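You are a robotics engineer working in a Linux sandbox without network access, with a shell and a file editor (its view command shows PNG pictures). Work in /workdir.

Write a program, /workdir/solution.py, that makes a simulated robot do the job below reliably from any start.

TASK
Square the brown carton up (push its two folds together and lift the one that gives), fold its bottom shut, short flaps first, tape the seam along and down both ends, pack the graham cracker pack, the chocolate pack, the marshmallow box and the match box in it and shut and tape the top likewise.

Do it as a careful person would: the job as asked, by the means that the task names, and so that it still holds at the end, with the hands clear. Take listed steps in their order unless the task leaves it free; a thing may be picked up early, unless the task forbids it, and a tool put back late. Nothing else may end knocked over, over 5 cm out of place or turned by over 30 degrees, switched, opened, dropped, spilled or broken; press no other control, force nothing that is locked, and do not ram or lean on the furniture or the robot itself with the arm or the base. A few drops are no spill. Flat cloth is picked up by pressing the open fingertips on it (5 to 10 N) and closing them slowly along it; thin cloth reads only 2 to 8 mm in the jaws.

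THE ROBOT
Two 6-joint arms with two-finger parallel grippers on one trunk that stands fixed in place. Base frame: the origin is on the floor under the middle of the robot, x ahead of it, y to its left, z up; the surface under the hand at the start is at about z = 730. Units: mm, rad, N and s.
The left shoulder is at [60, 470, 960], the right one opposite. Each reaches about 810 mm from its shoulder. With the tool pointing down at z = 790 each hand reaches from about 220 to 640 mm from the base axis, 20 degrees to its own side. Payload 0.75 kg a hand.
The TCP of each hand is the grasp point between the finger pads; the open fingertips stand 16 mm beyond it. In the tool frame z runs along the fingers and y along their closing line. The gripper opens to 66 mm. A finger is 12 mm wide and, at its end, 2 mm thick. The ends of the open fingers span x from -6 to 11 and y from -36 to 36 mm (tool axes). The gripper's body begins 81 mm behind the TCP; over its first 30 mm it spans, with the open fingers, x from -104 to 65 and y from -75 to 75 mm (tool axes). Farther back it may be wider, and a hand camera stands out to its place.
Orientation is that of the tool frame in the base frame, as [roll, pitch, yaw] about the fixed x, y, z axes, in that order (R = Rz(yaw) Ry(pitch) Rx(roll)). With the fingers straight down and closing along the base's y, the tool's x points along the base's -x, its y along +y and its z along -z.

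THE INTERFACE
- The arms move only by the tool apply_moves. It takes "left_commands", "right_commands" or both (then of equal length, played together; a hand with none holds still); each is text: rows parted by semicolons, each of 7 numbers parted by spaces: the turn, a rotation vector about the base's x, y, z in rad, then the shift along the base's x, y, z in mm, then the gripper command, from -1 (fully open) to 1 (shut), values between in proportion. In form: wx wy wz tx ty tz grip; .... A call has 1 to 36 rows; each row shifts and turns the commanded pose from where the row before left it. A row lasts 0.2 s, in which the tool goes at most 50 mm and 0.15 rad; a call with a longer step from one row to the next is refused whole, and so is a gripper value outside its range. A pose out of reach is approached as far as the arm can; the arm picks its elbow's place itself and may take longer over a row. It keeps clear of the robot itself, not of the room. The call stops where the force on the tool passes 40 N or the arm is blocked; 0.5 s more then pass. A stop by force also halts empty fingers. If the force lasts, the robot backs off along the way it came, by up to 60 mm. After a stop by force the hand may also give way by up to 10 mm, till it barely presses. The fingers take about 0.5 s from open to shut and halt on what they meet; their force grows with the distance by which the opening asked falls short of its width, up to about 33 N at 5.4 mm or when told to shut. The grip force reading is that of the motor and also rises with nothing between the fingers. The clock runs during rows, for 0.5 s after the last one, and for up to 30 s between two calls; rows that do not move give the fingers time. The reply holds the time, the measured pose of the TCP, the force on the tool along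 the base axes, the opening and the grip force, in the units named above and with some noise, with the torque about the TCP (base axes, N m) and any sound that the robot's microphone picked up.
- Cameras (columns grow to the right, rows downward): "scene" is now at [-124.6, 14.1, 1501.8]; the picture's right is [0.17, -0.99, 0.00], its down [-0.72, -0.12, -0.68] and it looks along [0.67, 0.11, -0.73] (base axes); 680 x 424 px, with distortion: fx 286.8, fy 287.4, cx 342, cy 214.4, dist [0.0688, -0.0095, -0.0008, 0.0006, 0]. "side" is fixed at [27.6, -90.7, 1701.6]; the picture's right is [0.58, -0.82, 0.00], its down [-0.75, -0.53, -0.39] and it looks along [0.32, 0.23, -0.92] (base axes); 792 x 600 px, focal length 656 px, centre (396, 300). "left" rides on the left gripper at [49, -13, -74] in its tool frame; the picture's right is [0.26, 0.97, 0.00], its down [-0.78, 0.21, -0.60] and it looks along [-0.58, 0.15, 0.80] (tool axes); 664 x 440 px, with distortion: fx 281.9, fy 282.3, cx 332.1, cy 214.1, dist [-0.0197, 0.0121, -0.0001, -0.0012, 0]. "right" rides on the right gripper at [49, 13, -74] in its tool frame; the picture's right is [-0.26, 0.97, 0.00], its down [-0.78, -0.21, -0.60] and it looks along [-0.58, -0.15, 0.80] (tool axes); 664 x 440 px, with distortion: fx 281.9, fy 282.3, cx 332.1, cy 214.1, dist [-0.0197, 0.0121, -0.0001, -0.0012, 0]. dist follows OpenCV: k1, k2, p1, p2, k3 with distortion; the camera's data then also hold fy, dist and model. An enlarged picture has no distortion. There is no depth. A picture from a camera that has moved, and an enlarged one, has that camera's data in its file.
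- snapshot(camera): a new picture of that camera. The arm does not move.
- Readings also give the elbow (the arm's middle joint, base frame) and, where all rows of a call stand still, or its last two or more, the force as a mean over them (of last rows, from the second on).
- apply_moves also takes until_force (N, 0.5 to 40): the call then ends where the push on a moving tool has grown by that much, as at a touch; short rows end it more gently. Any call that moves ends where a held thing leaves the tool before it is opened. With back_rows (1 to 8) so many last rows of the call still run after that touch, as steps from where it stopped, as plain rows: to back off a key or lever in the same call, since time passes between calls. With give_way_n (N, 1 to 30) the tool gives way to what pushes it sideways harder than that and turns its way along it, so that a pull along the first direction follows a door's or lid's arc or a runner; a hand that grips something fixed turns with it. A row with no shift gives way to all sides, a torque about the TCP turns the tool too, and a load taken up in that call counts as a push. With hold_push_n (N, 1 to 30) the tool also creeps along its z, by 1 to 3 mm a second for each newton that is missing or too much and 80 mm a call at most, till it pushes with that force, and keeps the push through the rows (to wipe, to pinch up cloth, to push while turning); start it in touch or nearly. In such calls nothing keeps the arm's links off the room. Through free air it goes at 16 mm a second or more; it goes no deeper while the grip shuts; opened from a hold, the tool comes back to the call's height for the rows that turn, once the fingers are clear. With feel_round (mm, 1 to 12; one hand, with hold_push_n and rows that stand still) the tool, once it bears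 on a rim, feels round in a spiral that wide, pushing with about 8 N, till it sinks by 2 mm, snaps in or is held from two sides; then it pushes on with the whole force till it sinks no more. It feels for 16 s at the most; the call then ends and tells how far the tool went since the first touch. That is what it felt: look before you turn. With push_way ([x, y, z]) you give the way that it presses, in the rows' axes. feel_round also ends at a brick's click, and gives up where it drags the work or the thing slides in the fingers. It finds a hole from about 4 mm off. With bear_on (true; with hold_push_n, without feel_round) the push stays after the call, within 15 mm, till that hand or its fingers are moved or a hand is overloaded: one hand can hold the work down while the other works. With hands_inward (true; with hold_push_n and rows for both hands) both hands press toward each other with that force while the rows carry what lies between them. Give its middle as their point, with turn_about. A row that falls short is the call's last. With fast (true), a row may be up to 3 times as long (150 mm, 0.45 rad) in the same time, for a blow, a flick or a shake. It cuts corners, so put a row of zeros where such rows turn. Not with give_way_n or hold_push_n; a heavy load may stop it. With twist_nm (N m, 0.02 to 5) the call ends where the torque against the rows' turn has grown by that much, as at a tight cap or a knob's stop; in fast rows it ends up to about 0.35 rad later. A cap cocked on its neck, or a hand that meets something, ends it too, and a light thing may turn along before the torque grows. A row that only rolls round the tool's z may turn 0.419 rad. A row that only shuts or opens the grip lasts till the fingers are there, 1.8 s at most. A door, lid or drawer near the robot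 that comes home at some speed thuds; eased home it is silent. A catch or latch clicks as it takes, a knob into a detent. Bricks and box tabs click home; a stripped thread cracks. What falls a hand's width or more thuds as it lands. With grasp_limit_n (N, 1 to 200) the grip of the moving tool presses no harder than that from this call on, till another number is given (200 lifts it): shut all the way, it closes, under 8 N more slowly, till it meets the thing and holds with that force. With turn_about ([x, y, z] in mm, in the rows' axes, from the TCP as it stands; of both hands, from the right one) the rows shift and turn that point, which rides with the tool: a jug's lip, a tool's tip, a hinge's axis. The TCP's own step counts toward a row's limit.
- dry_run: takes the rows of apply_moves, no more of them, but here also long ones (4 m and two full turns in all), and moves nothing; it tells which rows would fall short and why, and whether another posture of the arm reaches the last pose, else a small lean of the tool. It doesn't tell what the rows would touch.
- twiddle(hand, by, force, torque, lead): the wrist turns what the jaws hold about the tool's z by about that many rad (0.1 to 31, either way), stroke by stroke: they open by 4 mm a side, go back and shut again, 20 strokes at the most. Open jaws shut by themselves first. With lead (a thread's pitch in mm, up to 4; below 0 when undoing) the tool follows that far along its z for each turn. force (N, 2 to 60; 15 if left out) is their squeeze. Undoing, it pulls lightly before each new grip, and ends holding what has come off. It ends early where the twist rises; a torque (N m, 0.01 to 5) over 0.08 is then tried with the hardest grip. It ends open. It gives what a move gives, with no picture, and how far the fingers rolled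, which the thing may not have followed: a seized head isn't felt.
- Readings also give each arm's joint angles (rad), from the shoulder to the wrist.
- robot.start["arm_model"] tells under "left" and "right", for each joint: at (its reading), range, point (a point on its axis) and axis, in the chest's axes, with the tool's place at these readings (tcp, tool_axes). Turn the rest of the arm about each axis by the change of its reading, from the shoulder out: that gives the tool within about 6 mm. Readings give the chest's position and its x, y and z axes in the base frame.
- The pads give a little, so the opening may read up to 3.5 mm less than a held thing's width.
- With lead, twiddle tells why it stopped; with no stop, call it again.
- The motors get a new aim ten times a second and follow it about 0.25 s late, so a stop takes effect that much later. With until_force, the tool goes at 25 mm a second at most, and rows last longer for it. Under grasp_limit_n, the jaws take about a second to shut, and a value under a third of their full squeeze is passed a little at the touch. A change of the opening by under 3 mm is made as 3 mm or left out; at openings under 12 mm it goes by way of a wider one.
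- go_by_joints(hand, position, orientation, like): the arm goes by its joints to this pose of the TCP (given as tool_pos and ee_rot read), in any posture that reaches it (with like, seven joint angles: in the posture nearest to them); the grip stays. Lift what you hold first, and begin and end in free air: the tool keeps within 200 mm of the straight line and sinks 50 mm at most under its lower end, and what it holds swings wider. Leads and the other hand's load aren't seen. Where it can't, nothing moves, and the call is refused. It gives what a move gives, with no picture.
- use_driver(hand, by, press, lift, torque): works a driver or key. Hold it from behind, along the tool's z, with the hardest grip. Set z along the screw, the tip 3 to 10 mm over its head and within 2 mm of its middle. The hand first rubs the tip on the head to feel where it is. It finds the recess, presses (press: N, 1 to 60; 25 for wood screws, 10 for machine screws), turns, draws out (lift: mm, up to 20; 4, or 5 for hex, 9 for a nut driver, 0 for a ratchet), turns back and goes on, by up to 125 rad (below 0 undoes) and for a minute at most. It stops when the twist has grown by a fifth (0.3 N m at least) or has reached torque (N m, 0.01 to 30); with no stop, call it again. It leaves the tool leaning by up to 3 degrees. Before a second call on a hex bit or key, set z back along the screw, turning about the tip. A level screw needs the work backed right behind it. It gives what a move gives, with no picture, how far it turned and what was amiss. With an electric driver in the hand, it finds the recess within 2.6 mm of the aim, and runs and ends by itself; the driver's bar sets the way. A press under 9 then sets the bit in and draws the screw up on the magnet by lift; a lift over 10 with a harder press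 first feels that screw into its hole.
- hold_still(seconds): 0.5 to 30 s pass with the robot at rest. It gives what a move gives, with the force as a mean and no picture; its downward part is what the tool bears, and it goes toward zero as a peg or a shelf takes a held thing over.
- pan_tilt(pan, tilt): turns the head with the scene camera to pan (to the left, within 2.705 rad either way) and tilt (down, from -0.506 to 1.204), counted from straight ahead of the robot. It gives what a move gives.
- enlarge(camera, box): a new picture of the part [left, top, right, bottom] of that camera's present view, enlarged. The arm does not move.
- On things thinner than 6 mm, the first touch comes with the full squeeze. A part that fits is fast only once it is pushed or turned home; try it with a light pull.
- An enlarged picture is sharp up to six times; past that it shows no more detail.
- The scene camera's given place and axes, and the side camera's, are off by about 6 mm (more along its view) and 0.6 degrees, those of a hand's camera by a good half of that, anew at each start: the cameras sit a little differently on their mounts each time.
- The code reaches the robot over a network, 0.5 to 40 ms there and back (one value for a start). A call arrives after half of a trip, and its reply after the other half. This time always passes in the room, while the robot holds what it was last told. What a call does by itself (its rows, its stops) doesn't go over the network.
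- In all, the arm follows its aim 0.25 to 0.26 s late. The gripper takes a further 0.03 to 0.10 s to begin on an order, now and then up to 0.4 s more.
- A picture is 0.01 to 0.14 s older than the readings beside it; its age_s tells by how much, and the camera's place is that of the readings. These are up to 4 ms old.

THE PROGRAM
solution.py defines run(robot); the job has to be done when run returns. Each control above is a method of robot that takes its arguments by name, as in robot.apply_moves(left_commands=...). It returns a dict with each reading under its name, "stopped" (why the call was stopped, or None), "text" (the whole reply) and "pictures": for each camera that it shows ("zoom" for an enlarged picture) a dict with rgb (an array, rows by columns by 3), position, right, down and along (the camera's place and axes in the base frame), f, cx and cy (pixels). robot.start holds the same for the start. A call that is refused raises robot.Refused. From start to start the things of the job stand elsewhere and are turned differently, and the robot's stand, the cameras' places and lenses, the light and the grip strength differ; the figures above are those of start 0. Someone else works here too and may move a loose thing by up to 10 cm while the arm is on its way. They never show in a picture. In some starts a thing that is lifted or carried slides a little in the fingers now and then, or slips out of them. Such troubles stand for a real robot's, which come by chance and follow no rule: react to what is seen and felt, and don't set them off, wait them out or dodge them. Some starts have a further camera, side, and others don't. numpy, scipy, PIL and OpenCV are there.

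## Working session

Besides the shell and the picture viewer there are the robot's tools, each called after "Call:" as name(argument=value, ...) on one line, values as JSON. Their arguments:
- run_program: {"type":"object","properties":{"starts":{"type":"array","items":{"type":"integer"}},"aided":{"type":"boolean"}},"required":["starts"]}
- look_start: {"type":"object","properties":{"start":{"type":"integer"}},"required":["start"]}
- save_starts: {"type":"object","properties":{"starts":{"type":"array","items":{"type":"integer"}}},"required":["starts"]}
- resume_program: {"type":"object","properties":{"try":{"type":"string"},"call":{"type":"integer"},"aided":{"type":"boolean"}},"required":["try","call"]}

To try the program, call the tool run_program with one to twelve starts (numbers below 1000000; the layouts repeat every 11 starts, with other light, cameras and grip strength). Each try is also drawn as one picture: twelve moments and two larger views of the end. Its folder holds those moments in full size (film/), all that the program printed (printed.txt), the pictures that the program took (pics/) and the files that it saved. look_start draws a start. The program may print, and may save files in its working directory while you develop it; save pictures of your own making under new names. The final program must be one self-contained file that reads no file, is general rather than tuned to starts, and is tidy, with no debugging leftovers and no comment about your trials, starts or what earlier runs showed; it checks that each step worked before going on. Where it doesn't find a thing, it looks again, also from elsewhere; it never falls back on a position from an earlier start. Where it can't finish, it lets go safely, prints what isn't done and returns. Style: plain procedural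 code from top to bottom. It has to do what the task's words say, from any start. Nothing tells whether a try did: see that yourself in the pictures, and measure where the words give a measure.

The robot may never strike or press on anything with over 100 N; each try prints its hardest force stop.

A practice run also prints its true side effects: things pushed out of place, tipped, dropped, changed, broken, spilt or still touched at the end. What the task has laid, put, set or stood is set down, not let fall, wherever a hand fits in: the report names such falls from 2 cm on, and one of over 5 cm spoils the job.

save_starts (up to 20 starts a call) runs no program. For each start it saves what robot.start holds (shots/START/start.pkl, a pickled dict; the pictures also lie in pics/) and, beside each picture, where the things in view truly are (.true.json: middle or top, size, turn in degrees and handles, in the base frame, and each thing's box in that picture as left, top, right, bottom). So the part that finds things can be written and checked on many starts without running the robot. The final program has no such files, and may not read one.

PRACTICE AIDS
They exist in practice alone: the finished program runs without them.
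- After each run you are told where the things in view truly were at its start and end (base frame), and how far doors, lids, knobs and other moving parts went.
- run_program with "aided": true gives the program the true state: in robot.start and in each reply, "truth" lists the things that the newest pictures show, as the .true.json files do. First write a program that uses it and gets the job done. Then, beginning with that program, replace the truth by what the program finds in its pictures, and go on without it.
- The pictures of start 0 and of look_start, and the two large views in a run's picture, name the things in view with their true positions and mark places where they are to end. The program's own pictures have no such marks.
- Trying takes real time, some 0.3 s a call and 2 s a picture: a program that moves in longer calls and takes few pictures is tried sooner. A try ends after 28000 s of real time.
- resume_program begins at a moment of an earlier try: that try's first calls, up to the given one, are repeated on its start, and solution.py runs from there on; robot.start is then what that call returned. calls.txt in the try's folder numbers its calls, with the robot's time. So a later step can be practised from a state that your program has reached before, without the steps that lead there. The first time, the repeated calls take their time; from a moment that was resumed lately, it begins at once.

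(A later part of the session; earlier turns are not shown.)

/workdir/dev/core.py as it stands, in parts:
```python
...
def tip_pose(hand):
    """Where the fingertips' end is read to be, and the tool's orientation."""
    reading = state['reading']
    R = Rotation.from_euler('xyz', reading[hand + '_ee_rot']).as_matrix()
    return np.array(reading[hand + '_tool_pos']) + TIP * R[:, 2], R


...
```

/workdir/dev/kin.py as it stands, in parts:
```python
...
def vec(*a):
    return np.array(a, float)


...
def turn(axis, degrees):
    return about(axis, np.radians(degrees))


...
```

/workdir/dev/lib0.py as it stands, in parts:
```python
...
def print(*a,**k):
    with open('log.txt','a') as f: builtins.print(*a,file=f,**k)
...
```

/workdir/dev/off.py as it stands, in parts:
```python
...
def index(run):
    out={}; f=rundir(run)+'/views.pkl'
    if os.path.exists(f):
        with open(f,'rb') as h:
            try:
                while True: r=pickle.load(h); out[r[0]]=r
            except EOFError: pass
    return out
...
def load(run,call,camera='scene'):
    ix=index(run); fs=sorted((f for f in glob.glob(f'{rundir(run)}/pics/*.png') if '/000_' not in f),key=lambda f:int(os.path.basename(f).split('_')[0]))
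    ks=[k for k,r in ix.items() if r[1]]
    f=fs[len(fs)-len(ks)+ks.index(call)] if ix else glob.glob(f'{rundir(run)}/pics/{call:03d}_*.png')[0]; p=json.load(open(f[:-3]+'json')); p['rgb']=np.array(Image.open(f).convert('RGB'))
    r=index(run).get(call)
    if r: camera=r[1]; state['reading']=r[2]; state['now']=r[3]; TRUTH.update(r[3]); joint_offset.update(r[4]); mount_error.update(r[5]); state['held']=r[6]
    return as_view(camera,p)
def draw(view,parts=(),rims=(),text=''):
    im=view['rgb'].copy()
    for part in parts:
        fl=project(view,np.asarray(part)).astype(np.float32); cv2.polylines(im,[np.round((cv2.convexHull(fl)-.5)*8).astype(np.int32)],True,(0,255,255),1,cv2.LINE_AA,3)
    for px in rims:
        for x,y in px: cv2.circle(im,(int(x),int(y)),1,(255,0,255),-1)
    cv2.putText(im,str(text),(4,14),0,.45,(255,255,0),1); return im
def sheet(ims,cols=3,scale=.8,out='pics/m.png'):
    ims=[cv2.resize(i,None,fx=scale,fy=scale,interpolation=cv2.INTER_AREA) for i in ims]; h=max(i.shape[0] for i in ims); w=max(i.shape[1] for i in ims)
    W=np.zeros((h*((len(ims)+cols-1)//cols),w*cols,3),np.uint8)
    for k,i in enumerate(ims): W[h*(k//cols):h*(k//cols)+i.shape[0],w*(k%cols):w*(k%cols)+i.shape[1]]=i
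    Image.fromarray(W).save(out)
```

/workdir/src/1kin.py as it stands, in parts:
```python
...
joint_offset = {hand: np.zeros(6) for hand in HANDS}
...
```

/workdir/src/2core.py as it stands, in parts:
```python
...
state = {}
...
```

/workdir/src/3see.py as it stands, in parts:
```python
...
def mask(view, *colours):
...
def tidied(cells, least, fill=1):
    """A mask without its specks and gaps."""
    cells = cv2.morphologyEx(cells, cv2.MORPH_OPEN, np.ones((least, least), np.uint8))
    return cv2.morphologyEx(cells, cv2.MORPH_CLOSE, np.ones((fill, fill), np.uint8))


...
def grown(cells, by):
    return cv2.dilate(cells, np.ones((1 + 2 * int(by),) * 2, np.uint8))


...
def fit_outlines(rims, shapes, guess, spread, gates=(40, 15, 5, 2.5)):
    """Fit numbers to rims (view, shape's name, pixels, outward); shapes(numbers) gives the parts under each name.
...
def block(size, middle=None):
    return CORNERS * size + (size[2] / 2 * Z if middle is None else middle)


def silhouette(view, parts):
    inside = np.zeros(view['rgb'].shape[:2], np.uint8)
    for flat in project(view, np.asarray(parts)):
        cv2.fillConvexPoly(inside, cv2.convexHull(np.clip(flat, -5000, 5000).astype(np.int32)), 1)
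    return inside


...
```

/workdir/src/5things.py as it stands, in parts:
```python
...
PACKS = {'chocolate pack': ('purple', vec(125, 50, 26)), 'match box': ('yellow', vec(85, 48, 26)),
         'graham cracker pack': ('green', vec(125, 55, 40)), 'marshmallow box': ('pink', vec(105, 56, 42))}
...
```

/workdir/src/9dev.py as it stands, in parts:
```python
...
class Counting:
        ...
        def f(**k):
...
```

Call:
run_program(starts=[34,22,19,37,40,42], aided=true)

```text
start 34: the program ran to its end; ended at 507 s after 408 calls; force stops 0; side effects: none; picture: runs/102_start34/film.png
truly, at the start (base frame, mm): brown carton middle [377.0, 23.0, 732.0], turned -57.0 degrees; graham cracker pack middle [358.0, 307.0, 750.0], turned 100.0 degrees; brown carton inside top [339.0, -1.0, 813.0], turned -57.0 degrees; chocolate pack middle [549.0, 248.0, 743.0], turned -86.0 degrees; marshmallow box middle [448.0, 300.0, 751.0], turned -83.0 degrees; match box middle [658.0, 205.0, 743.0], turned 140.0 degrees; brown carton left bottom flap middle [284.0, 5.0, 738.0], turned to 0.0 degrees (shut 90.0, open 0.0); brown carton front bottom flap middle [300.0, -26.0, 732.0], turned to 0.0 degrees (shut 90.0, open 0.0); brown carton left wall middle [358.0, 53.0, 738.0], turned to 2.0 degrees (shut 90.0, open 0.0); brown carton back bottom flap middle [387.0, -161.0, 741.0], turned to 0.0 degrees (shut 90.0, open 0.0); brown carton back wall middle [463.0, -111.0, 741.0], turned to 178.0 degrees (shut 90.0, open 0.0); brown carton left top flap middle [431.0, 100.0, 738.0], turned to 0.0 degrees (shut 90.0, open 0.0); brown carton front top flap middle [453.0, 73.0, 732.0], turned to 0.0 degrees (shut 90.0, open 0.0); brown carton back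 top flap middle [540.0, -62.0, 741.0], turned to 0.0 degrees (shut 90.0, open 0.0)
truly, at the end (base frame, mm): brown carton middle [377.0, 23.0, 732.0], turned -57.0 degrees; graham cracker pack middle [297.0, 342.0, 750.0], turned 100.0 degrees; brown carton inside top [339.0, -1.0, 813.0], turned -57.0 degrees; chocolate pack middle [540.0, 245.0, 743.0], turned -87.0 degrees; marshmallow box middle [446.0, 302.0, 751.0], turned -83.0 degrees; match box middle [659.0, 203.0, 743.0], turned 139.0 degrees; red tape gun middle [410.0, -370.0, 759.0], turned 13.0 degrees
truly, parts that move: brown carton left bottom flap turns from 90 (shut) to 0 (open) degrees: 0 at the start, 0 to 0 on the way, 0 at the end; brown carton front bottom flap turns from 90 (shut) to 0 (open) degrees: 0 at the start, 0 to 0 on the way, 0 at the end; brown carton left wall turns from 90 (shut) to 0 (open) degrees: 2 at the start, 2 to 2 on the way, 2 at the end; brown carton back bottom flap turns from 90 (shut) to 0 (open) degrees: 0 at the start, 0 to 0 on the way, 0 at the end; brown carton back wall turns from 90 (shut) to 0 (open) degrees: 178 at the start, 178 to 178 on the way, 178 at the end; brown carton left top flap turns from 90 (shut) to 0 (open) degrees: 0 at the start, 0 to 0 on the way, 0 at the end; brown carton front top flap turns from 90 (shut) to 0 (open) degrees: 0 at the start, 0 to 0 on the way, 0 at the end; brown carton back top flap turns from 90 (shut) to 0 (open) degrees: 0 at the start, 0 to 0 on the way, 0 at the end

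start 22: the program ran to its end; ended at 559 s after 413 calls; force stops 0; side effects: none; picture: runs/102_start22/film.png
truly, at the start (base frame, mm): graham cracker pack middle [295.0, 337.0, 750.0], turned -72.0 degrees; brown carton inside top [340.0, -26.0, 813.0], turned -94.0 degrees; chocolate pack middle [383.0, 172.0, 743.0], turned -79.0 degrees; marshmallow box middle [476.0, 308.0, 751.0], turned -150.0 degrees; match box middle [539.0, 140.0, 743.0], turned 140.0 degrees; brown carton left bottom flap middle [299.0, 12.0, 738.0], turned to 0.0 degrees (shut 90.0, open 0.0); brown carton front bottom flap middle [293.0, -23.0, 732.0], turned to 0.0 degrees (shut 90.0, open 0.0); brown carton left wall middle [386.0, 6.0, 738.0], turned to 2.0 degrees (shut 90.0, open 0.0); brown carton back bottom flap middle [282.0, -182.0, 741.0], turned to 0.0 degrees (shut 90.0, open 0.0); brown carton back wall middle [373.0, -188.0, 741.0], turned to 178.0 degrees (shut 90.0, open 0.0); brown carton right bottom flap middle [283.0, -217.0, 735.0], turned to -0.0 degrees (shut 90.0, open 0.0); brown carton left top flap middle [474.0, 0.0, 738.0], turned to 0.0 degrees (shut 90.0, open 0.0); brown carton front top flap middle [475.0, -35.0, 732.0], turned to 0.0 degrees (shut 90.0, open 0.0); brown carton right wall middle [371.0, -224.0, 735.0], turned to 2.0 degrees (shut 90.0, open 0.0); brown carton back top flap middle [464.0, -195.0, 741.0], turned to 0.0 degrees (shut 90.0, open 0.0); brown carton right top flap middle [458.0, -229.0, 735.0], turned to -0.0 degrees (shut 90.0, open 0.0)
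truly, at the end (base frame, mm): brown carton middle [384.0, -29.0, 732.0], turned -94.0 degrees; graham cracker pack middle [299.0, 334.0, 750.0], turned -72.0 degrees; brown carton inside top [340.0, -26.0, 813.0], turned -94.0 degrees; chocolate pack middle [383.0, 176.0, 743.0], turned -78.0 degrees; marshmallow box middle [473.0, 311.0, 751.0], turned -149.0 degrees; match box middle [539.0, 142.0, 743.0], turned 138.0 degrees; red tape gun middle [476.0, -451.0, 759.0], turned 14.0 degrees
truly, parts that move: brown carton left bottom flap turns from 90 (shut) to 0 (open) degrees: 0 at the start, 0 to 0 on the way, 0 at the end; brown carton front bottom flap turns from 90 (shut) to 0 (open) degrees: 0 at the start, 0 to 0 on the way, 0 at the end; brown carton left wall turns from 90 (shut) to 0 (open) degrees: 2 at the start, 2 to 2 on the way, 2 at the end; brown carton back bottom flap turns from 90 (shut) to 0 (open) degrees: 0 at the start, 0 to 0 on the way, 0 at the end; brown carton back wall turns from 90 (shut) to 0 (open) degrees: 178 at the start, 178 to 178 on the way, 178 at the end; brown carton right bottom flap turns from 90 (shut) to 0 (open) degrees: -0 at the start, -0 to -0 on the way, -0 at the end; brown carton left top flap turns from 90 (shut) to 0 (open) degrees: 0 at the start, 0 to 0 on the way, 0 at the end; brown carton front top flap turns from 90 (shut) to 0 (open) degrees: 0 at the start, 0 to 0 on the way, 0 at the end

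start 19: the program ran to its end; ended at 542 s after 423 calls; force stops 0; side effects: none; picture: runs/102_start19/film.png
truly, at the start (base frame, mm): brown carton middle [370.0, 19.0, 732.0], turned -68.0 degrees; graham cracker pack middle [284.0, 259.0, 750.0], turned -86.0 degrees; brown carton inside top [329.0, 2.0, 813.0], turned -68.0 degrees; chocolate pack middle [372.0, 323.0, 743.0], turned -87.0 degrees; marshmallow box middle [504.0, 303.0, 751.0], turned -97.0 degrees; match box middle [601.0, 321.0, 743.0], turned -47.0 degrees; brown carton left wall middle [357.0, 51.0, 738.0], turned to 2.0 degrees (shut 90.0, open 0.0); brown carton left bottom flap middle [276.0, 18.0, 738.0], turned to 0.0 degrees (shut 90.0, open 0.0); brown carton front bottom flap middle [286.0, -16.0, 732.0], turned to 0.0 degrees (shut 90.0, open 0.0); brown carton left top flap middle [438.0, 85.0, 738.0], turned to 0.0 degrees (shut 90.0, open 0.0); brown carton back wall middle [431.0, -129.0, 741.0], turned to 178.0 degrees (shut 90.0, open 0.0); brown carton front top flap middle [455.0, 54.0, 732.0], turned to 0.0 degrees (shut 90.0, open 0.0); brown carton back bottom flap middle [347.0, -164.0, 741.0], turned to 0.0 degrees (shut 90.0, open 0.0); brown carton back top flap middle [516.0, -94.0, 741.0], turned to 0.0 degrees (shut 90.0, open 0.0); leaflet middle [756.0, -81.0, 863.0], turned -103.0 degrees
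truly, at the end (base frame, mm): brown carton middle [370.0, 19.0, 732.0], turned -68.0 degrees; graham cracker pack middle [288.0, 257.0, 750.0], turned -86.0 degrees; brown carton inside top [329.0, 2.0, 813.0], turned -68.0 degrees; chocolate pack middle [374.0, 320.0, 743.0], turned -87.0 degrees; marshmallow box middle [506.0, 302.0, 751.0], turned -98.0 degrees; match box middle [600.0, 321.0, 743.0], turned -47.0 degrees; red tape gun middle [414.0, -388.0, 759.0], turned -8.0 degrees
truly, parts that move: brown carton left wall turns from 90 (shut) to 0 (open) degrees: 2 at the start, 2 to 2 on the way, 2 at the end; brown carton left bottom flap turns from 90 (shut) to 0 (open) degrees: 0 at the start, 0 to 0 on the way, 0 at the end; brown carton front bottom flap turns from 90 (shut) to 0 (open) degrees: 0 at the start, 0 to 0 on the way, 0 at the end; brown carton left top flap turns from 90 (shut) to 0 (open) degrees: 0 at the start, 0 to 0 on the way, 0 at the end; brown carton back wall turns from 90 (shut) to 0 (open) degrees: 178 at the start, 178 to 178 on the way, 178 at the end; brown carton front top flap turns from 90 (shut) to 0 (open) degrees: 0 at the start, 0 to 0 on the way, 0 at the end; brown carton back bottom flap turns from 90 (shut) to 0 (open) degrees: 0 at the start, 0 to 0 on the way, 0 at the end; brown carton back top flap turns from 90 (shut) to 0 (open) degrees: 0 at the start, 0 to 0 on the way, 0 at the end

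start 37: the program ran to its end; ended at 528 s after 431 calls; force stops 0; side effects: none; picture: runs/102_start37/film.png
truly, at the start (base frame, mm): brown carton middle [400.0, -4.0, 732.0], turned -88.0 degrees; graham cracker pack middle [306.0, 280.0, 750.0], turned -117.0 degrees; brown carton inside top [355.0, -5.0, 813.0], turned -88.0 degrees; chocolate pack middle [407.0, 206.0, 743.0], turned -97.0 degrees; marshmallow box middle [530.0, 290.0, 751.0], turned 20.0 degrees; match box middle [576.0, 170.0, 743.0], turned 37.0 degrees; brown carton back bottom flap middle [315.0, -167.0, 741.0], turned to 0.0 degrees (shut 90.0, open 0.0); brown carton back wall middle [406.0, -163.0, 741.0], turned to 178.0 degrees (shut 90.0, open 0.0); brown carton front bottom flap middle [309.0, -7.0, 732.0], turned to 0.0 degrees (shut 90.0, open 0.0); brown carton left bottom flap middle [311.0, 28.0, 738.0], turned to 0.0 degrees (shut 90.0, open 0.0); brown carton left wall middle [399.0, 31.0, 738.0], turned to 2.0 degrees (shut 90.0, open 0.0); brown carton back top flap middle [498.0, -160.0, 741.0], turned to 0.0 degrees (shut 90.0, open 0.0); brown carton front top flap middle [491.0, 0.0, 732.0], turned to 0.0 degrees (shut 90.0, open 0.0); brown carton left top flap middle [486.0, 35.0, 738.0], turned to 0.0 degrees (shut 90.0, open 0.0)
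truly, at the end (base frame, mm): brown carton middle [400.0, -4.0, 732.0], turned -88.0 degrees; graham cracker pack middle [303.0, 281.0, 750.0], turned -118.0 degrees; brown carton inside top [355.0, -5.0, 813.0], turned -88.0 degrees; chocolate pack middle [403.0, 211.0, 743.0], turned -96.0 degrees; marshmallow box middle [527.0, 291.0, 751.0], turned 20.0 degrees; match box middle [571.0, 172.0, 743.0], turned 40.0 degrees; red tape gun middle [535.0, -439.0, 759.0], turned -3.0 degrees
truly, parts that move: brown carton back bottom flap turns from 90 (shut) to 0 (open) degrees: 0 at the start, 0 to 0 on the way, 0 at the end; brown carton back wall turns from 90 (shut) to 0 (open) degrees: 178 at the start, 178 to 178 on the way, 178 at the end; brown carton front bottom flap turns from 90 (shut) to 0 (open) degrees: 0 at the start, 0 to 0 on the way, 0 at the end; brown carton left bottom flap turns from 90 (shut) to 0 (open) degrees: 0 at the start, 0 to 0 on the way, 0 at the end; brown carton left wall turns from 90 (shut) to 0 (open) degrees: 2 at the start, 2 to 2 on the way, 2 at the end; brown carton back top flap turns from 90 (shut) to 0 (open) degrees: 0 at the start, 0 to 0 on the way, 0 at the end; brown carton front top flap turns from 90 (shut) to 0 (open) degrees: 0 at the start, 0 to 0 on the way, 0 at the end; brown carton left top flap turns from 90 (shut) to 0 (open) degrees: 0 at the start, 0 to 0 on the way, 0 at the end

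start 40: the program ran to its end; ended at 542 s after 439 calls; force stops 0; side effects: none; picture: runs/102_start40/film.png
truly, at the start (base frame, mm): brown carton middle [434.0, 16.0, 732.0], turned -99.0 degrees; graham cracker pack middle [288.0, 284.0, 750.0], turned -83.0 degrees; brown carton inside top [390.0, 23.0, 813.0], turned -99.0 degrees; chocolate pack middle [395.0, 224.0, 743.0], turned -94.0 degrees; marshmallow box middle [477.0, 292.0, 751.0], turned 84.0 degrees; match box middle [597.0, 215.0, 743.0], turned 84.0 degrees; brown carton front bottom flap middle [343.0, 31.0, 732.0], turned to 0.0 degrees (shut 90.0, open 0.0); brown carton left bottom flap middle [353.0, 65.0, 738.0], turned to 0.0 degrees (shut 90.0, open 0.0); brown carton back bottom flap middle [318.0, -127.0, 741.0], turned to 0.0 degrees (shut 90.0, open 0.0); brown carton left wall middle [439.0, 51.0, 738.0], turned to 2.0 degrees (shut 90.0, open 0.0); brown carton back wall middle [408.0, -142.0, 741.0], turned to 178.0 degrees (shut 90.0, open 0.0); brown carton left top flap middle [525.0, 37.0, 738.0], turned to 0.0 degrees (shut 90.0, open 0.0); brown carton front top flap middle [524.0, 2.0, 732.0], turned to 0.0 degrees (shut 90.0, open 0.0); brown carton back top flap middle [498.0, -156.0, 741.0], turned to 0.0 degrees (shut 90.0, open 0.0)
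truly, at the end (base frame, mm): brown carton middle [434.0, 16.0, 732.0], turned -99.0 degrees; graham cracker pack middle [287.0, 285.0, 750.0], turned -83.0 degrees; brown carton inside top [390.0, 23.0, 813.0], turned -99.0 degrees; chocolate pack middle [392.0, 227.0, 743.0], turned -93.0 degrees; marshmallow box middle [478.0, 296.0, 751.0], turned 83.0 degrees; match box middle [586.0, 219.0, 743.0], turned 83.0 degrees; red tape gun middle [495.0, -417.0, 759.0], turned 5.0 degrees
truly, parts that move: brown carton front bottom flap turns from 90 (shut) to 0 (open) degrees: 0 at the start, 0 to 0 on the way, 0 at the end; brown carton left bottom flap turns from 90 (shut) to 0 (open) degrees: 0 at the start, 0 to 0 on the way, 0 at the end; brown carton back bottom flap turns from 90 (shut) to 0 (open) degrees: 0 at the start, 0 to 0 on the way, 0 at the end; brown carton left wall turns from 90 (shut) to 0 (open) degrees: 2 at the start, 2 to 2 on the way, 2 at the end; brown carton back wall turns from 90 (shut) to 0 (open) degrees: 178 at the start, 178 to 178 on the way, 178 at the end; brown carton left top flap turns from 90 (shut) to 0 (open) degrees: 0 at the start, 0 to 0 on the way, 0 at the end; brown carton front top flap turns from 90 (shut) to 0 (open) degrees: 0 at the start, 0 to 0 on the way, 0 at the end; brown carton back top flap turns from 90 (shut) to 0 (open) degrees: 0 at the start, 0 to 0 on the way, 0 at the end

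start 42: the program ran to its end; ended at 572 s after 462 calls; force stops 0; side effects: none; picture: runs/102_start42/film.png
truly, at the start (base frame, mm): graham cracker pack middle [296.0, 313.0, 750.0], turned 79.0 degrees; brown carton inside top [294.0, 17.0, 813.0], turned -93.0 degrees; chocolate pack middle [377.0, 244.0, 743.0], turned -89.0 degrees; marshmallow box middle [545.0, 270.0, 751.0], turned -63.0 degrees; match box middle [540.0, 73.0, 743.0], turned 76.0 degrees; brown carton left bottom flap middle [253.0, 54.0, 738.0], turned to 0.0 degrees (shut 90.0, open 0.0); brown carton left wall middle [340.0, 49.0, 738.0], turned to 2.0 degrees (shut 90.0, open 0.0); brown carton front bottom flap middle [247.0, 19.0, 732.0], turned to 0.0 degrees (shut 90.0, open 0.0); brown carton back wall middle [329.0, -146.0, 741.0], turned to 178.0 degrees (shut 90.0, open 0.0); brown carton back bottom flap middle [238.0, -140.0, 741.0], turned to 0.0 degrees (shut 90.0, open 0.0); brown carton left top flap middle [428.0, 44.0, 738.0], turned to 0.0 degrees (shut 90.0, open 0.0); brown carton front top flap middle [430.0, 9.0, 732.0], turned to 0.0 degrees (shut 90.0, open 0.0); brown carton back top flap middle [420.0, -151.0, 741.0], turned to 0.0 degrees (shut 90.0, open 0.0)
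truly, at the end (base frame, mm): brown carton middle [338.0, 14.0, 732.0], turned -93.0 degrees; graham cracker pack middle [301.0, 313.0, 750.0], turned 78.0 degrees; brown carton inside top [294.0, 17.0, 813.0], turned -93.0 degrees; chocolate pack middle [372.0, 246.0, 743.0], turned -88.0 degrees; marshmallow box middle [543.0, 265.0, 751.0], turned -63.0 degrees; match box middle [537.0, 75.0, 743.0], turned 77.0 degrees; red tape gun middle [511.0, -470.0, 759.0], turned 7.0 degrees
truly, parts that move: brown carton left bottom flap turns from 90 (shut) to 0 (open) degrees: 0 at the start, 0 to 0 on the way, 0 at the end; brown carton left wall turns from 90 (shut) to 0 (open) degrees: 2 at the start, 2 to 2 on the way, 2 at the end; brown carton front bottom flap turns from 90 (shut) to 0 (open) degrees: 0 at the start, 0 to 0 on the way, 0 at the end; brown carton back wall turns from 90 (shut) to 0 (open) degrees: 178 at the start, 178 to 178 on the way, 178 at the end; brown carton back bottom flap turns from 90 (shut) to 0 (open) degrees: 0 at the start, 0 to 0 on the way, 0 at the end; brown carton left top flap turns from 90 (shut) to 0 (open) degrees: 0 at the start, 0 to 0 on the way, 0 at the end; brown carton front top flap turns from 90 (shut) to 0 (open) degrees: 0 at the start, 0 to 0 on the way, 0 at the end; brown carton back top flap turns from 90 (shut) to 0 (open) degrees: 0 at the start, 0 to 0 on the way, 0 at the end
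```

```bash
cd /workdir && cat > dev/slidview.py <<'EOF'
exec(open('/workdir/dev/off.py').read())
def cases(prefix='102'):
    for d in sorted(glob.glob(f'runs/{prefix}_*')):
        for l in open(d+'/log.txt'):
            if l.startswith('SLID'): yield d[5:], eval(l[5:])
def held_model(view,c):
    grip=(np.array(c['grip'][0]),np.array(c['grip'][1])); p,R=tip_pose('left')
    return p+(block(PACKS[c['name']][1])-grip[0])@grip[1]@R.T
if __name__=='__main__':
    for r in sorted({r for r,c in cases()}):
        print(r,*[f"{c['name'][:4]} {c['off']}/{c['sq']}:t{c['true'][2]}{'' if c['ok'] else ' LOST'};" for rr,c in cases() if rr==r])
    ims=[]
    for r,c in cases():
        if r==sys.argv[1]:
            v=load(r,c['b']); ims.append(draw(v,[held_model(v,c)],text=f"{c['off']} t{c['true'][2]}"))
    sheet(ims,3,.55); print(ims[0].shape)
EOF
python3 dev/slidview.py 102_start34
```

```text
102_start19 choc 0/8:t0; choc 15/8:t0; choc 32/16:t0; matc 0/8:t0; matc 15/8:t0; grah 0/8:t0; grah -15/8:t0; grah -32/8:t1; mars 0/8:t0; mars 15/8:t0; mars 32/8:t0;
102_start22 choc 0/8:t0; choc -15/8:t1; choc 32/16:t1; matc 0/8:t0; matc 15/8:t1; matc 32/16:t0; grah 0/8:t0; grah 15/8:t0; grah 32/16:t1; mars 0/8:t0; mars -15/8:t0; mars -32/16:t0;
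102_start34 choc 0/8:t0; choc 15/8:t0; choc -32/16:t7; matc 0/8:t0; matc 15/8:t1; grah 0/8:t0; grah 15/8:t0; mars 0/8:t1; mars 15/8:t0; mars -32/16:t1;
102_start37 choc 0/8:t1; choc -15/8:t56; choc 32/16:t1; matc 0/8:t1; matc 15/8:t0; matc 32/8:t0; grah 0/8:t0; grah -15/8:t16; grah 32/8:t1; mars 0/8:t0; mars -15/8:t0; mars 32/8:t0;
102_start40 choc 0/8:t0; choc 15/8:t0; choc 32/16:t0; matc 0/8:t0; matc 15/8:t0; matc 32/8:t0; grah 0/8:t1; grah -15/8:t0; grah 32/8:t1; mars 0/8:t0; mars -15/8:t0; mars 32/8:t0;
102_start42 choc 0/8:t1; choc -15/8:t19; choc -32/16:t0; matc 0/8:t0; matc -15/8:t1; matc 32/16:t2; grah 0/8:t1; grah -15/8:t0; grah 32/8:t1; mars 0/8:t0; mars 15/8:t1; mars 32/16:t0;
(441, 664, 3)
```

View /workdir/pics/m.png

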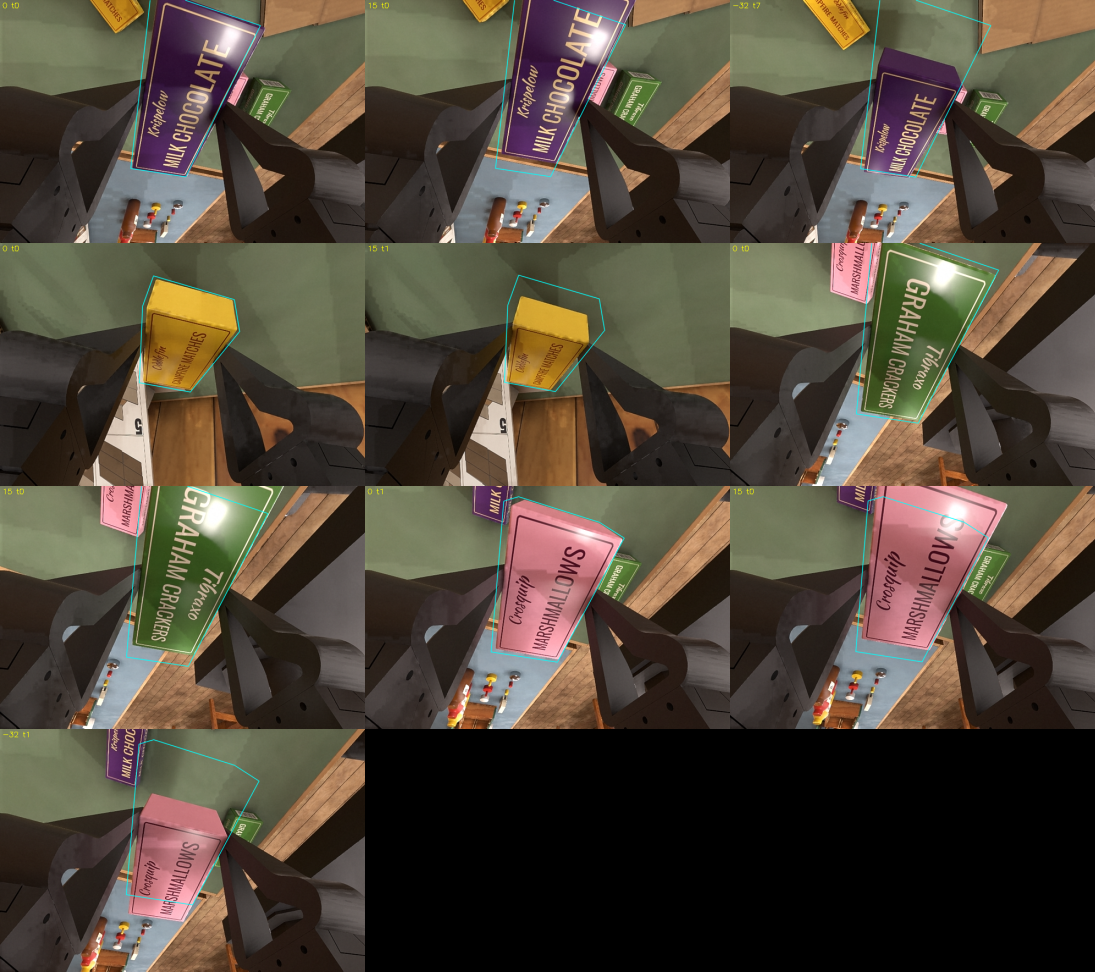

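```bash
cd /workdir && cat > /tmp/a.py <<'EOF'
import sys; sys.argv=['x']; __name__='y'
exec(open('/workdir/dev/slidview.py').read())
ims=[]
for r,c in cases():
    ix=index(r); ta=ix[c['a']][3].get(c['name']); tb=ix[c['b']][3].get(c['name'])
    state['reading']=ix[c['a']][2]; joint_offset.update(ix[c['a']][4]); p,R=tip_pose('left')
    loc=(p-vec(*ta['centre']))@R
    if tb['tilt']>1 or abs(loc[0])>30: print(r,c['name'][:5],c['off'],c['sq'],'tip in tool axes from centre',np.round(loc,1),'tilt',ta['tilt'],tb['tilt'],'gap',state['reading']['left_finger_gap'],'F',state['reading']['left_grasp_force'],ix[c['b']][2]['left_grasp_force'], 'yaw',ta['yaw'],tb['yaw'])
    if tb['tilt']>5:
        for k in 'ab':
            v=load(r,c[k]); ims.append(draw(v,[held_model(v,c)],text=f"{c['off']} t{c['true'][2]}"))
sheet(ims,4,.45)
EOF
python3 /tmp/a.py
```

```text
102_start19 graha -32 8 tip in tool axes from centre [42.6  1.1 -3.6] tilt 0 1 gap 53.5 F 6.4 6.2 yaw -86.0 -86.0
102_start22 match 15 8 tip in tool axes from centre [30.9  6.7  5.7] tilt 0 1 gap 47.2 F 6.9 6.4 yaw 139.0 139.0
102_start22 match 32 16 tip in tool axes from centre [42.3  6.6  1.1] tilt 0 0 gap 46.6 F 13.6 13.6 yaw 138.0 138.0
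102_start22 marsh -32 16 tip in tool axes from centre [45.7 -7.1 -2.3] tilt 0 0 gap 54.5 F 14.6 14.8 yaw -149.0 -149.0
102_start34 choco -32 16 tip in tool axes from centre [42.  -1.5  1.3] tilt 0 7 gap 50.2 F 14.3 16.8 yaw -88.0 -87.0
102_start34 marsh -32 16 tip in tool axes from centre [45.7 -3.7 -2.1] tilt 0 1 gap 54.6 F 13.5 16.7 yaw -83.0 -84.0
102_start37 choco -15 8 tip in tool axes from centre [26.1 -5.7 -0.2] tilt 0 56 gap 49.9 F 5.4 5.1 yaw -96.0 -95.0
102_start37 graha -15 8 tip in tool axes from centre [21.8 -6.7 -2. ] tilt 0 16 gap 54.0 F 5.4 5.2 yaw -117.0 -118.0
102_start40 choco 32 16 tip in tool axes from centre [-31.3  -4.2   2.7] tilt 0 0 gap 49.7 F 16.6 16.2 yaw -93.0 -93.0
102_start40 match 32 8 tip in tool axes from centre [35.9  3.3 -6.2] tilt 0 0 gap 47.1 F 7.0 6.6 yaw 84.0 83.0
102_start42 choco -15 8 tip in tool axes from centre [22.9  3.8  0.2] tilt 0 19 gap 50.2 F 7.3 6.9 yaw -89.0 -88.0
102_start42 choco -32 16 tip in tool axes from centre [40.   2.1 -0.7] tilt 0 0 gap 49.6 F 14.4 15.2 yaw -87.0 -87.0
102_start42 match 32 16 tip in tool axes from centre [40.4 -2.5 -6.3] tilt 2 2 gap 46.9 F 15.1 15.0 yaw 77.0 77.0
```

View /workdir/pics/m.png

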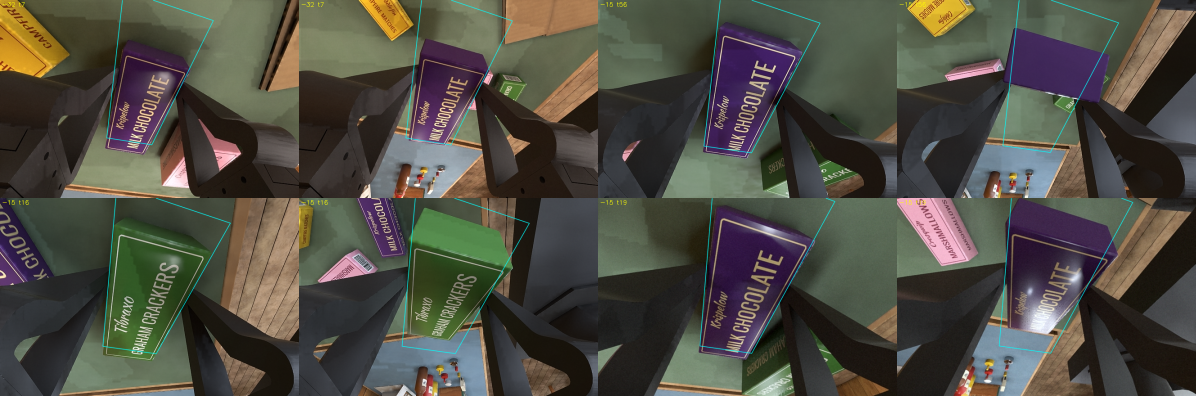

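```bash
cd /workdir && cat > /tmp/a.py <<'EOF'
import sys; sys.argv=['x']; __name__='y'
exec(open('/workdir/dev/slidview.py').read())
rows=[]; ims=[]
for r,c in cases():
    ix=index(r); tb=ix[c['b']][3].get(c['name'])
    for k in 'ab':
        v=load(r,c[k]); inside=silhouette(v,[held_model(v,c)])
        own=tidied(mask(v,PACKS[c['name']][0]),5,15)
        n,lab,st,_=cv2.connectedComponentsWithStats(own)
        best=1+np.argmax(np.bincount(lab[inside>0],minlength=n)[1:])
        pts=cv2.findNonZero((lab==best).astype(np.uint8))
        hull=cv2.fillConvexPoly(np.zeros_like(own),cv2.convexHull(pts),1)
        iou=(hull&inside).sum()/(hull|inside).sum()
        rows.append((c['off'],k,c['name'][:5],r[-2:],round(iou,2),tb['tilt'] if k=='b' else 0))
        if c['off']==0 and iou<.86: v['rgb']=v['rgb'].copy(); v['rgb'][(own>0)&(np.indices(own.shape).sum(0)%4==0)]=(255,0,0); ims.append(draw(v,[held_model(v,c)],text=f"{r} {k} {iou:.2f}"))
for off in (0,15,-15,32,-32):
    for k in 'b': print(off,k,*[f"{n[:3]}{i:.2f}{'/t%d'%t if t>3 else ''}" for o,kk,n,r,i,t in sorted(rows,key=lambda x:x[4]) if o==off and kk==k])
print(len(ims)); ims and sheet(ims[:12],4,.45)
EOF
python3 /tmp/a.py
```

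```text
0 b mat0.83 cho0.85 mat0.86 mar0.87 gra0.87 cho0.90 mat0.90 mat0.90 mar0.92 mar0.92 cho0.92 mar0.93 cho0.93 mat0.94 mat0.94 gra0.95 gra0.95 gra0.95 mar0.95 cho0.96 gra0.96 mar0.96 cho0.96 gra0.97
15 b mat0.60 mat0.65 mat0.66 mat0.69 mar0.74 mat0.74 cho0.79 cho0.79 gra0.80 cho0.80 mar0.81 mar0.81 gra0.91
-15 b cho0.36/t56 mat0.57 mar0.59 cho0.59/t19 cho0.67 mar0.67 mar0.71 gra0.72/t16 gra0.75 gra0.76 gra0.77
32 b mat0.41 mat0.46 mat0.47 mat0.51 mar0.65 cho0.69 mar0.71 mar0.72 mar0.74 gra0.78 cho0.80 cho0.80 cho0.84 gra0.85 gra0.86 gra0.87
-32 b mar0.39 mar0.51 cho0.54/t7 cho0.54 gra0.55
3
```

```bash
cd /workdir && cat > /tmp/a.py <<'EOF'
import sys,time; sys.argv=['x']; __name__='y'
exec(open('/workdir/dev/slidview.py').read())
def slid(view,name,grip):
    colour, size = PACKS[name]
    p, R = tip_pose('left')
    own = tidied(mask(view, colour), 5, 15)
    def overlap(along, pitch):
        inside = silhouette(view, [p + (block(size) - grip[0] + along * X) @ turn(Y, pitch).T @ grip[1] @ R.T])
        return 1.0*(own & inside).sum() - W*((1-own) & inside).sum()
    return max(((a,b) for a in range(-40,41,4) for b in range(-36,37,6)),key=lambda s:overlap(*s))
for W in (1,.5):
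  rows=[]
  for r,c in cases():
    ix=index(r); tb=ix[c['b']][3].get(c['name']); ta=ix[c['a']][3].get(c['name'])
    grip=(np.array(c['grip'][0]),np.array(c['grip'][1]))
    v=load(r,c['b']); t=time.time(); e=slid(v,c['name'],grip); t=time.time()-t
    rows.append((c['off'],c['name'][:3],e,tb['tilt']))
  for off in (0,15,-15,32,-32): print(off,*[f"{n}{e[0]}/{e[1]}{'(t%d)'%t if t>3 else ''}" for o,n,e,t in rows if o==off])
  print(t)
EOF
python3 /tmp/a.py
```

```text
0 cho24/12 mat-4/-12 gra16/6 mar0/0 cho-40/-18 mat0/-6 gra28/30 mar8/6 cho20/12 mat0/-6 gra28/18 mar0/0 cho0/0 mat4/12 gra4/0 mar0/0 cho24/12 mat4/0 gra28/12 mar0/0 cho12/6 mat0/0 gra20/6 mar0/0
15 cho24/18 mat-24/-6 mar-16/0 mat-20/0 gra28/30 cho-36/-36 mat-12/-6 gra28/18 mar-16/0 mat-12/0 cho20/18 mat-12/0 mar-20/-6
-15 gra16/0 cho16/6 mar28/6 cho16/36(t56) gra16/18(t16) mar20/0 gra16/0 mar20/0 cho12/24(t19) mat32/12 gra16/0
32 cho24/30 mar-36/-6 cho-40/-12 mat-32/-6 gra32/30 cho-40/0 mat-36/-6 gra-40/-6 mar-32/-6 cho20/30 mat-28/0 gra-36/-6 mar-36/-6 mat-32/0 gra-36/0 mar-36/-6
-32 gra36/6 mar40/6 cho28/12(t7) mar36/6 cho32/6
0.2080707550048828
0 cho-4/0 mat-4/-12 gra0/0 mar0/0 cho-12/-6 mat0/-6 gra-24/-6 mar4/0 cho0/0 mat0/-6 gra4/6 mar0/0 cho0/0 mat4/12 gra0/0 mar0/0 cho8/6 mat4/0 gra0/0 mar0/0 cho-12/-6 mat0/0 gra-4/0 mar0/0
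15 cho-16/0 mat-24/-6 mar-16/0 mat-20/0 gra-28/0 cho-32/-18 mat-12/-6 gra-20/0 mar-16/0 mat-12/6 cho-20/0 mat-12/0 mar-20/-6
-15 gra16/0 cho16/6 mar28/6 cho16/36(t56) gra12/18(t16) mar16/0 gra16/0 mar16/0 cho12/24(t19) mat28/12 gra16/0
32 cho24/30 mar-36/-6 cho-40/-6 mat-32/-6 gra-36/-6 cho-40/0 mat-36/-6 gra-40/-6 mar-28/0 cho-36/0 mat-28/0 gra-32/0 mar-36/-6 mat-32/0 gra-36/0 mar-36/-6
-32 gra32/0 mar40/6 cho28/12(t7) mar32/0 cho32/6
0.1542670726776123
```

```bash
cd /workdir && cat > /tmp/a.py <<'EOF'
import sys,time; sys.argv=['x']; __name__='y'
exec(open('/workdir/dev/slidview.py').read())
def border(outside, near, most=250):
    rows, columns = np.nonzero(near & outside & grown(1 - outside, 1))
    keep = slice(None, None, 1 + len(rows) // most)
    rows, columns = rows[keep], columns[keep]
    soft = cv2.GaussianBlur(outside.astype(np.float32), (0, 0), 2)
    outward = np.column_stack([cv2.Sobel(soft, -1, *order)[rows, columns] for order in ((1, 0), (0, 1))])
    outward /= np.linalg.norm(outward, axis=1, keepdims=True) + 1e-9
    return np.column_stack([columns, rows]) + 0.5 - 0.8 * outward, outward
def slid(view,name,grip):
    colour, size = PACKS[name]
    p, R = tip_pose('left')
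    def held(numbers):
        return [[p + (block(size) - grip[0] + np.r_[numbers[:3]]) @ turn(Y, numbers[3]).T @ grip[1] @ R.T]]
    own = tidied(mask(view, colour), 3, 15)
    rims=[(view,0,*border(1-own,grown(silhouette(view,held(np.zeros(4))[0]),80),400))]
    fits=[fit_outlines(rims,held,g,(15,2,2,15),gates) for g,gates in ((np.zeros(4),(15,5,3)),(np.zeros(4),(80,40,15,5,3)))]
    n,d,c=max(fits,key=lambda f:f[2])
    return n,d,c,held(n)[0],rims[0][2]
rows=[]; ims=[]
for r,c in cases():
    ix=index(r); tb=ix[c['b']][3].get(c['name']); ta=ix[c['a']][3].get(c['name'])
    grip=(np.array(c['grip'][0]),np.array(c['grip'][1]))
    v=load(r,c['b']); t=time.time(); e,d,n,parts,px=slid(v,c['name'],grip); t=time.time()-t
    rows.append((c['off'],c['name'][:3],e,tb['tilt'],n))
    if abs(e[0]+c['off'])>6 or abs(abs(e[3])-tb['tilt'])>6: ims.append(draw(v,parts,[px],f"{r[-2:]} {c['off']} t{tb['tilt']} {np.round(e)}"))
for off in (0,15,-15,32,-32): print(off,*[f"{n}{e[0]:.0f}/{e[3]:.0f}#{k}{'(t%d)'%t if t>3 else ''}" for o,n,e,t,k in rows if o==off])
print(t,len(ims)); ims and sheet(ims[:12],4,.45)
EOF
python3 /tmp/a.py
```

```text
0 cho-1/1#182 mat-3/-4#209 gra2/-2#183 mar0/-0#265 cho2/0#136 mat-0/-1#296 gra-1/-0#182 mar5/-1#242 cho-0/-0#153 mat-4/0#234 gra2/0#189 mar1/-0#251 cho2/-1#218 mat1/1#223 gra1/-0#252 mar-0/-1#211 cho-3/1#159 mat3/3#241 gra1/-1#180 mar1/0#240 cho3/-0#191 mat1/0#315 gra-0/-0#261 mar-1/0#292
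15 cho-14/-0#169 mat-25/-6#172 mar-13/0#220 mat-21/-1#242 gra-15/0#210 cho-21/-6#172 mat-16/-4#267 gra-14/-0#230 mar-14/-1#220 mat-13/-0#307 cho-14/1#167 mat-12/-1#294 mar-10/-1#299
-15 gra15/-1#275 cho16/1#164 mar32/4#217 cho15/57#270(t56) gra15/16#241(t16) mar17/-0#189 gra16/0#256 mar16/-1#219 cho14/18#179(t19) mat17/1#274 gra18/1#211
32 cho-31/-0#180 mar0/1#182 cho-34/-2#154 mat-33/-1#339 gra-32/-0#204 cho-30/1#198 mat0/-3#118 gra0/-2#169 mar-0/-2#115 cho-36/-1#177 mat-31/1#302 gra-32/-1#208 mar-0/0#129 mat-35/0#218 gra-28/1#232 mar-32/-1#278
-32 gra34/1#230 mar36/-1#125 cho31/9#212(t7) mar36/-1#249 cho33/1#218
0.08038663864135742 7
```

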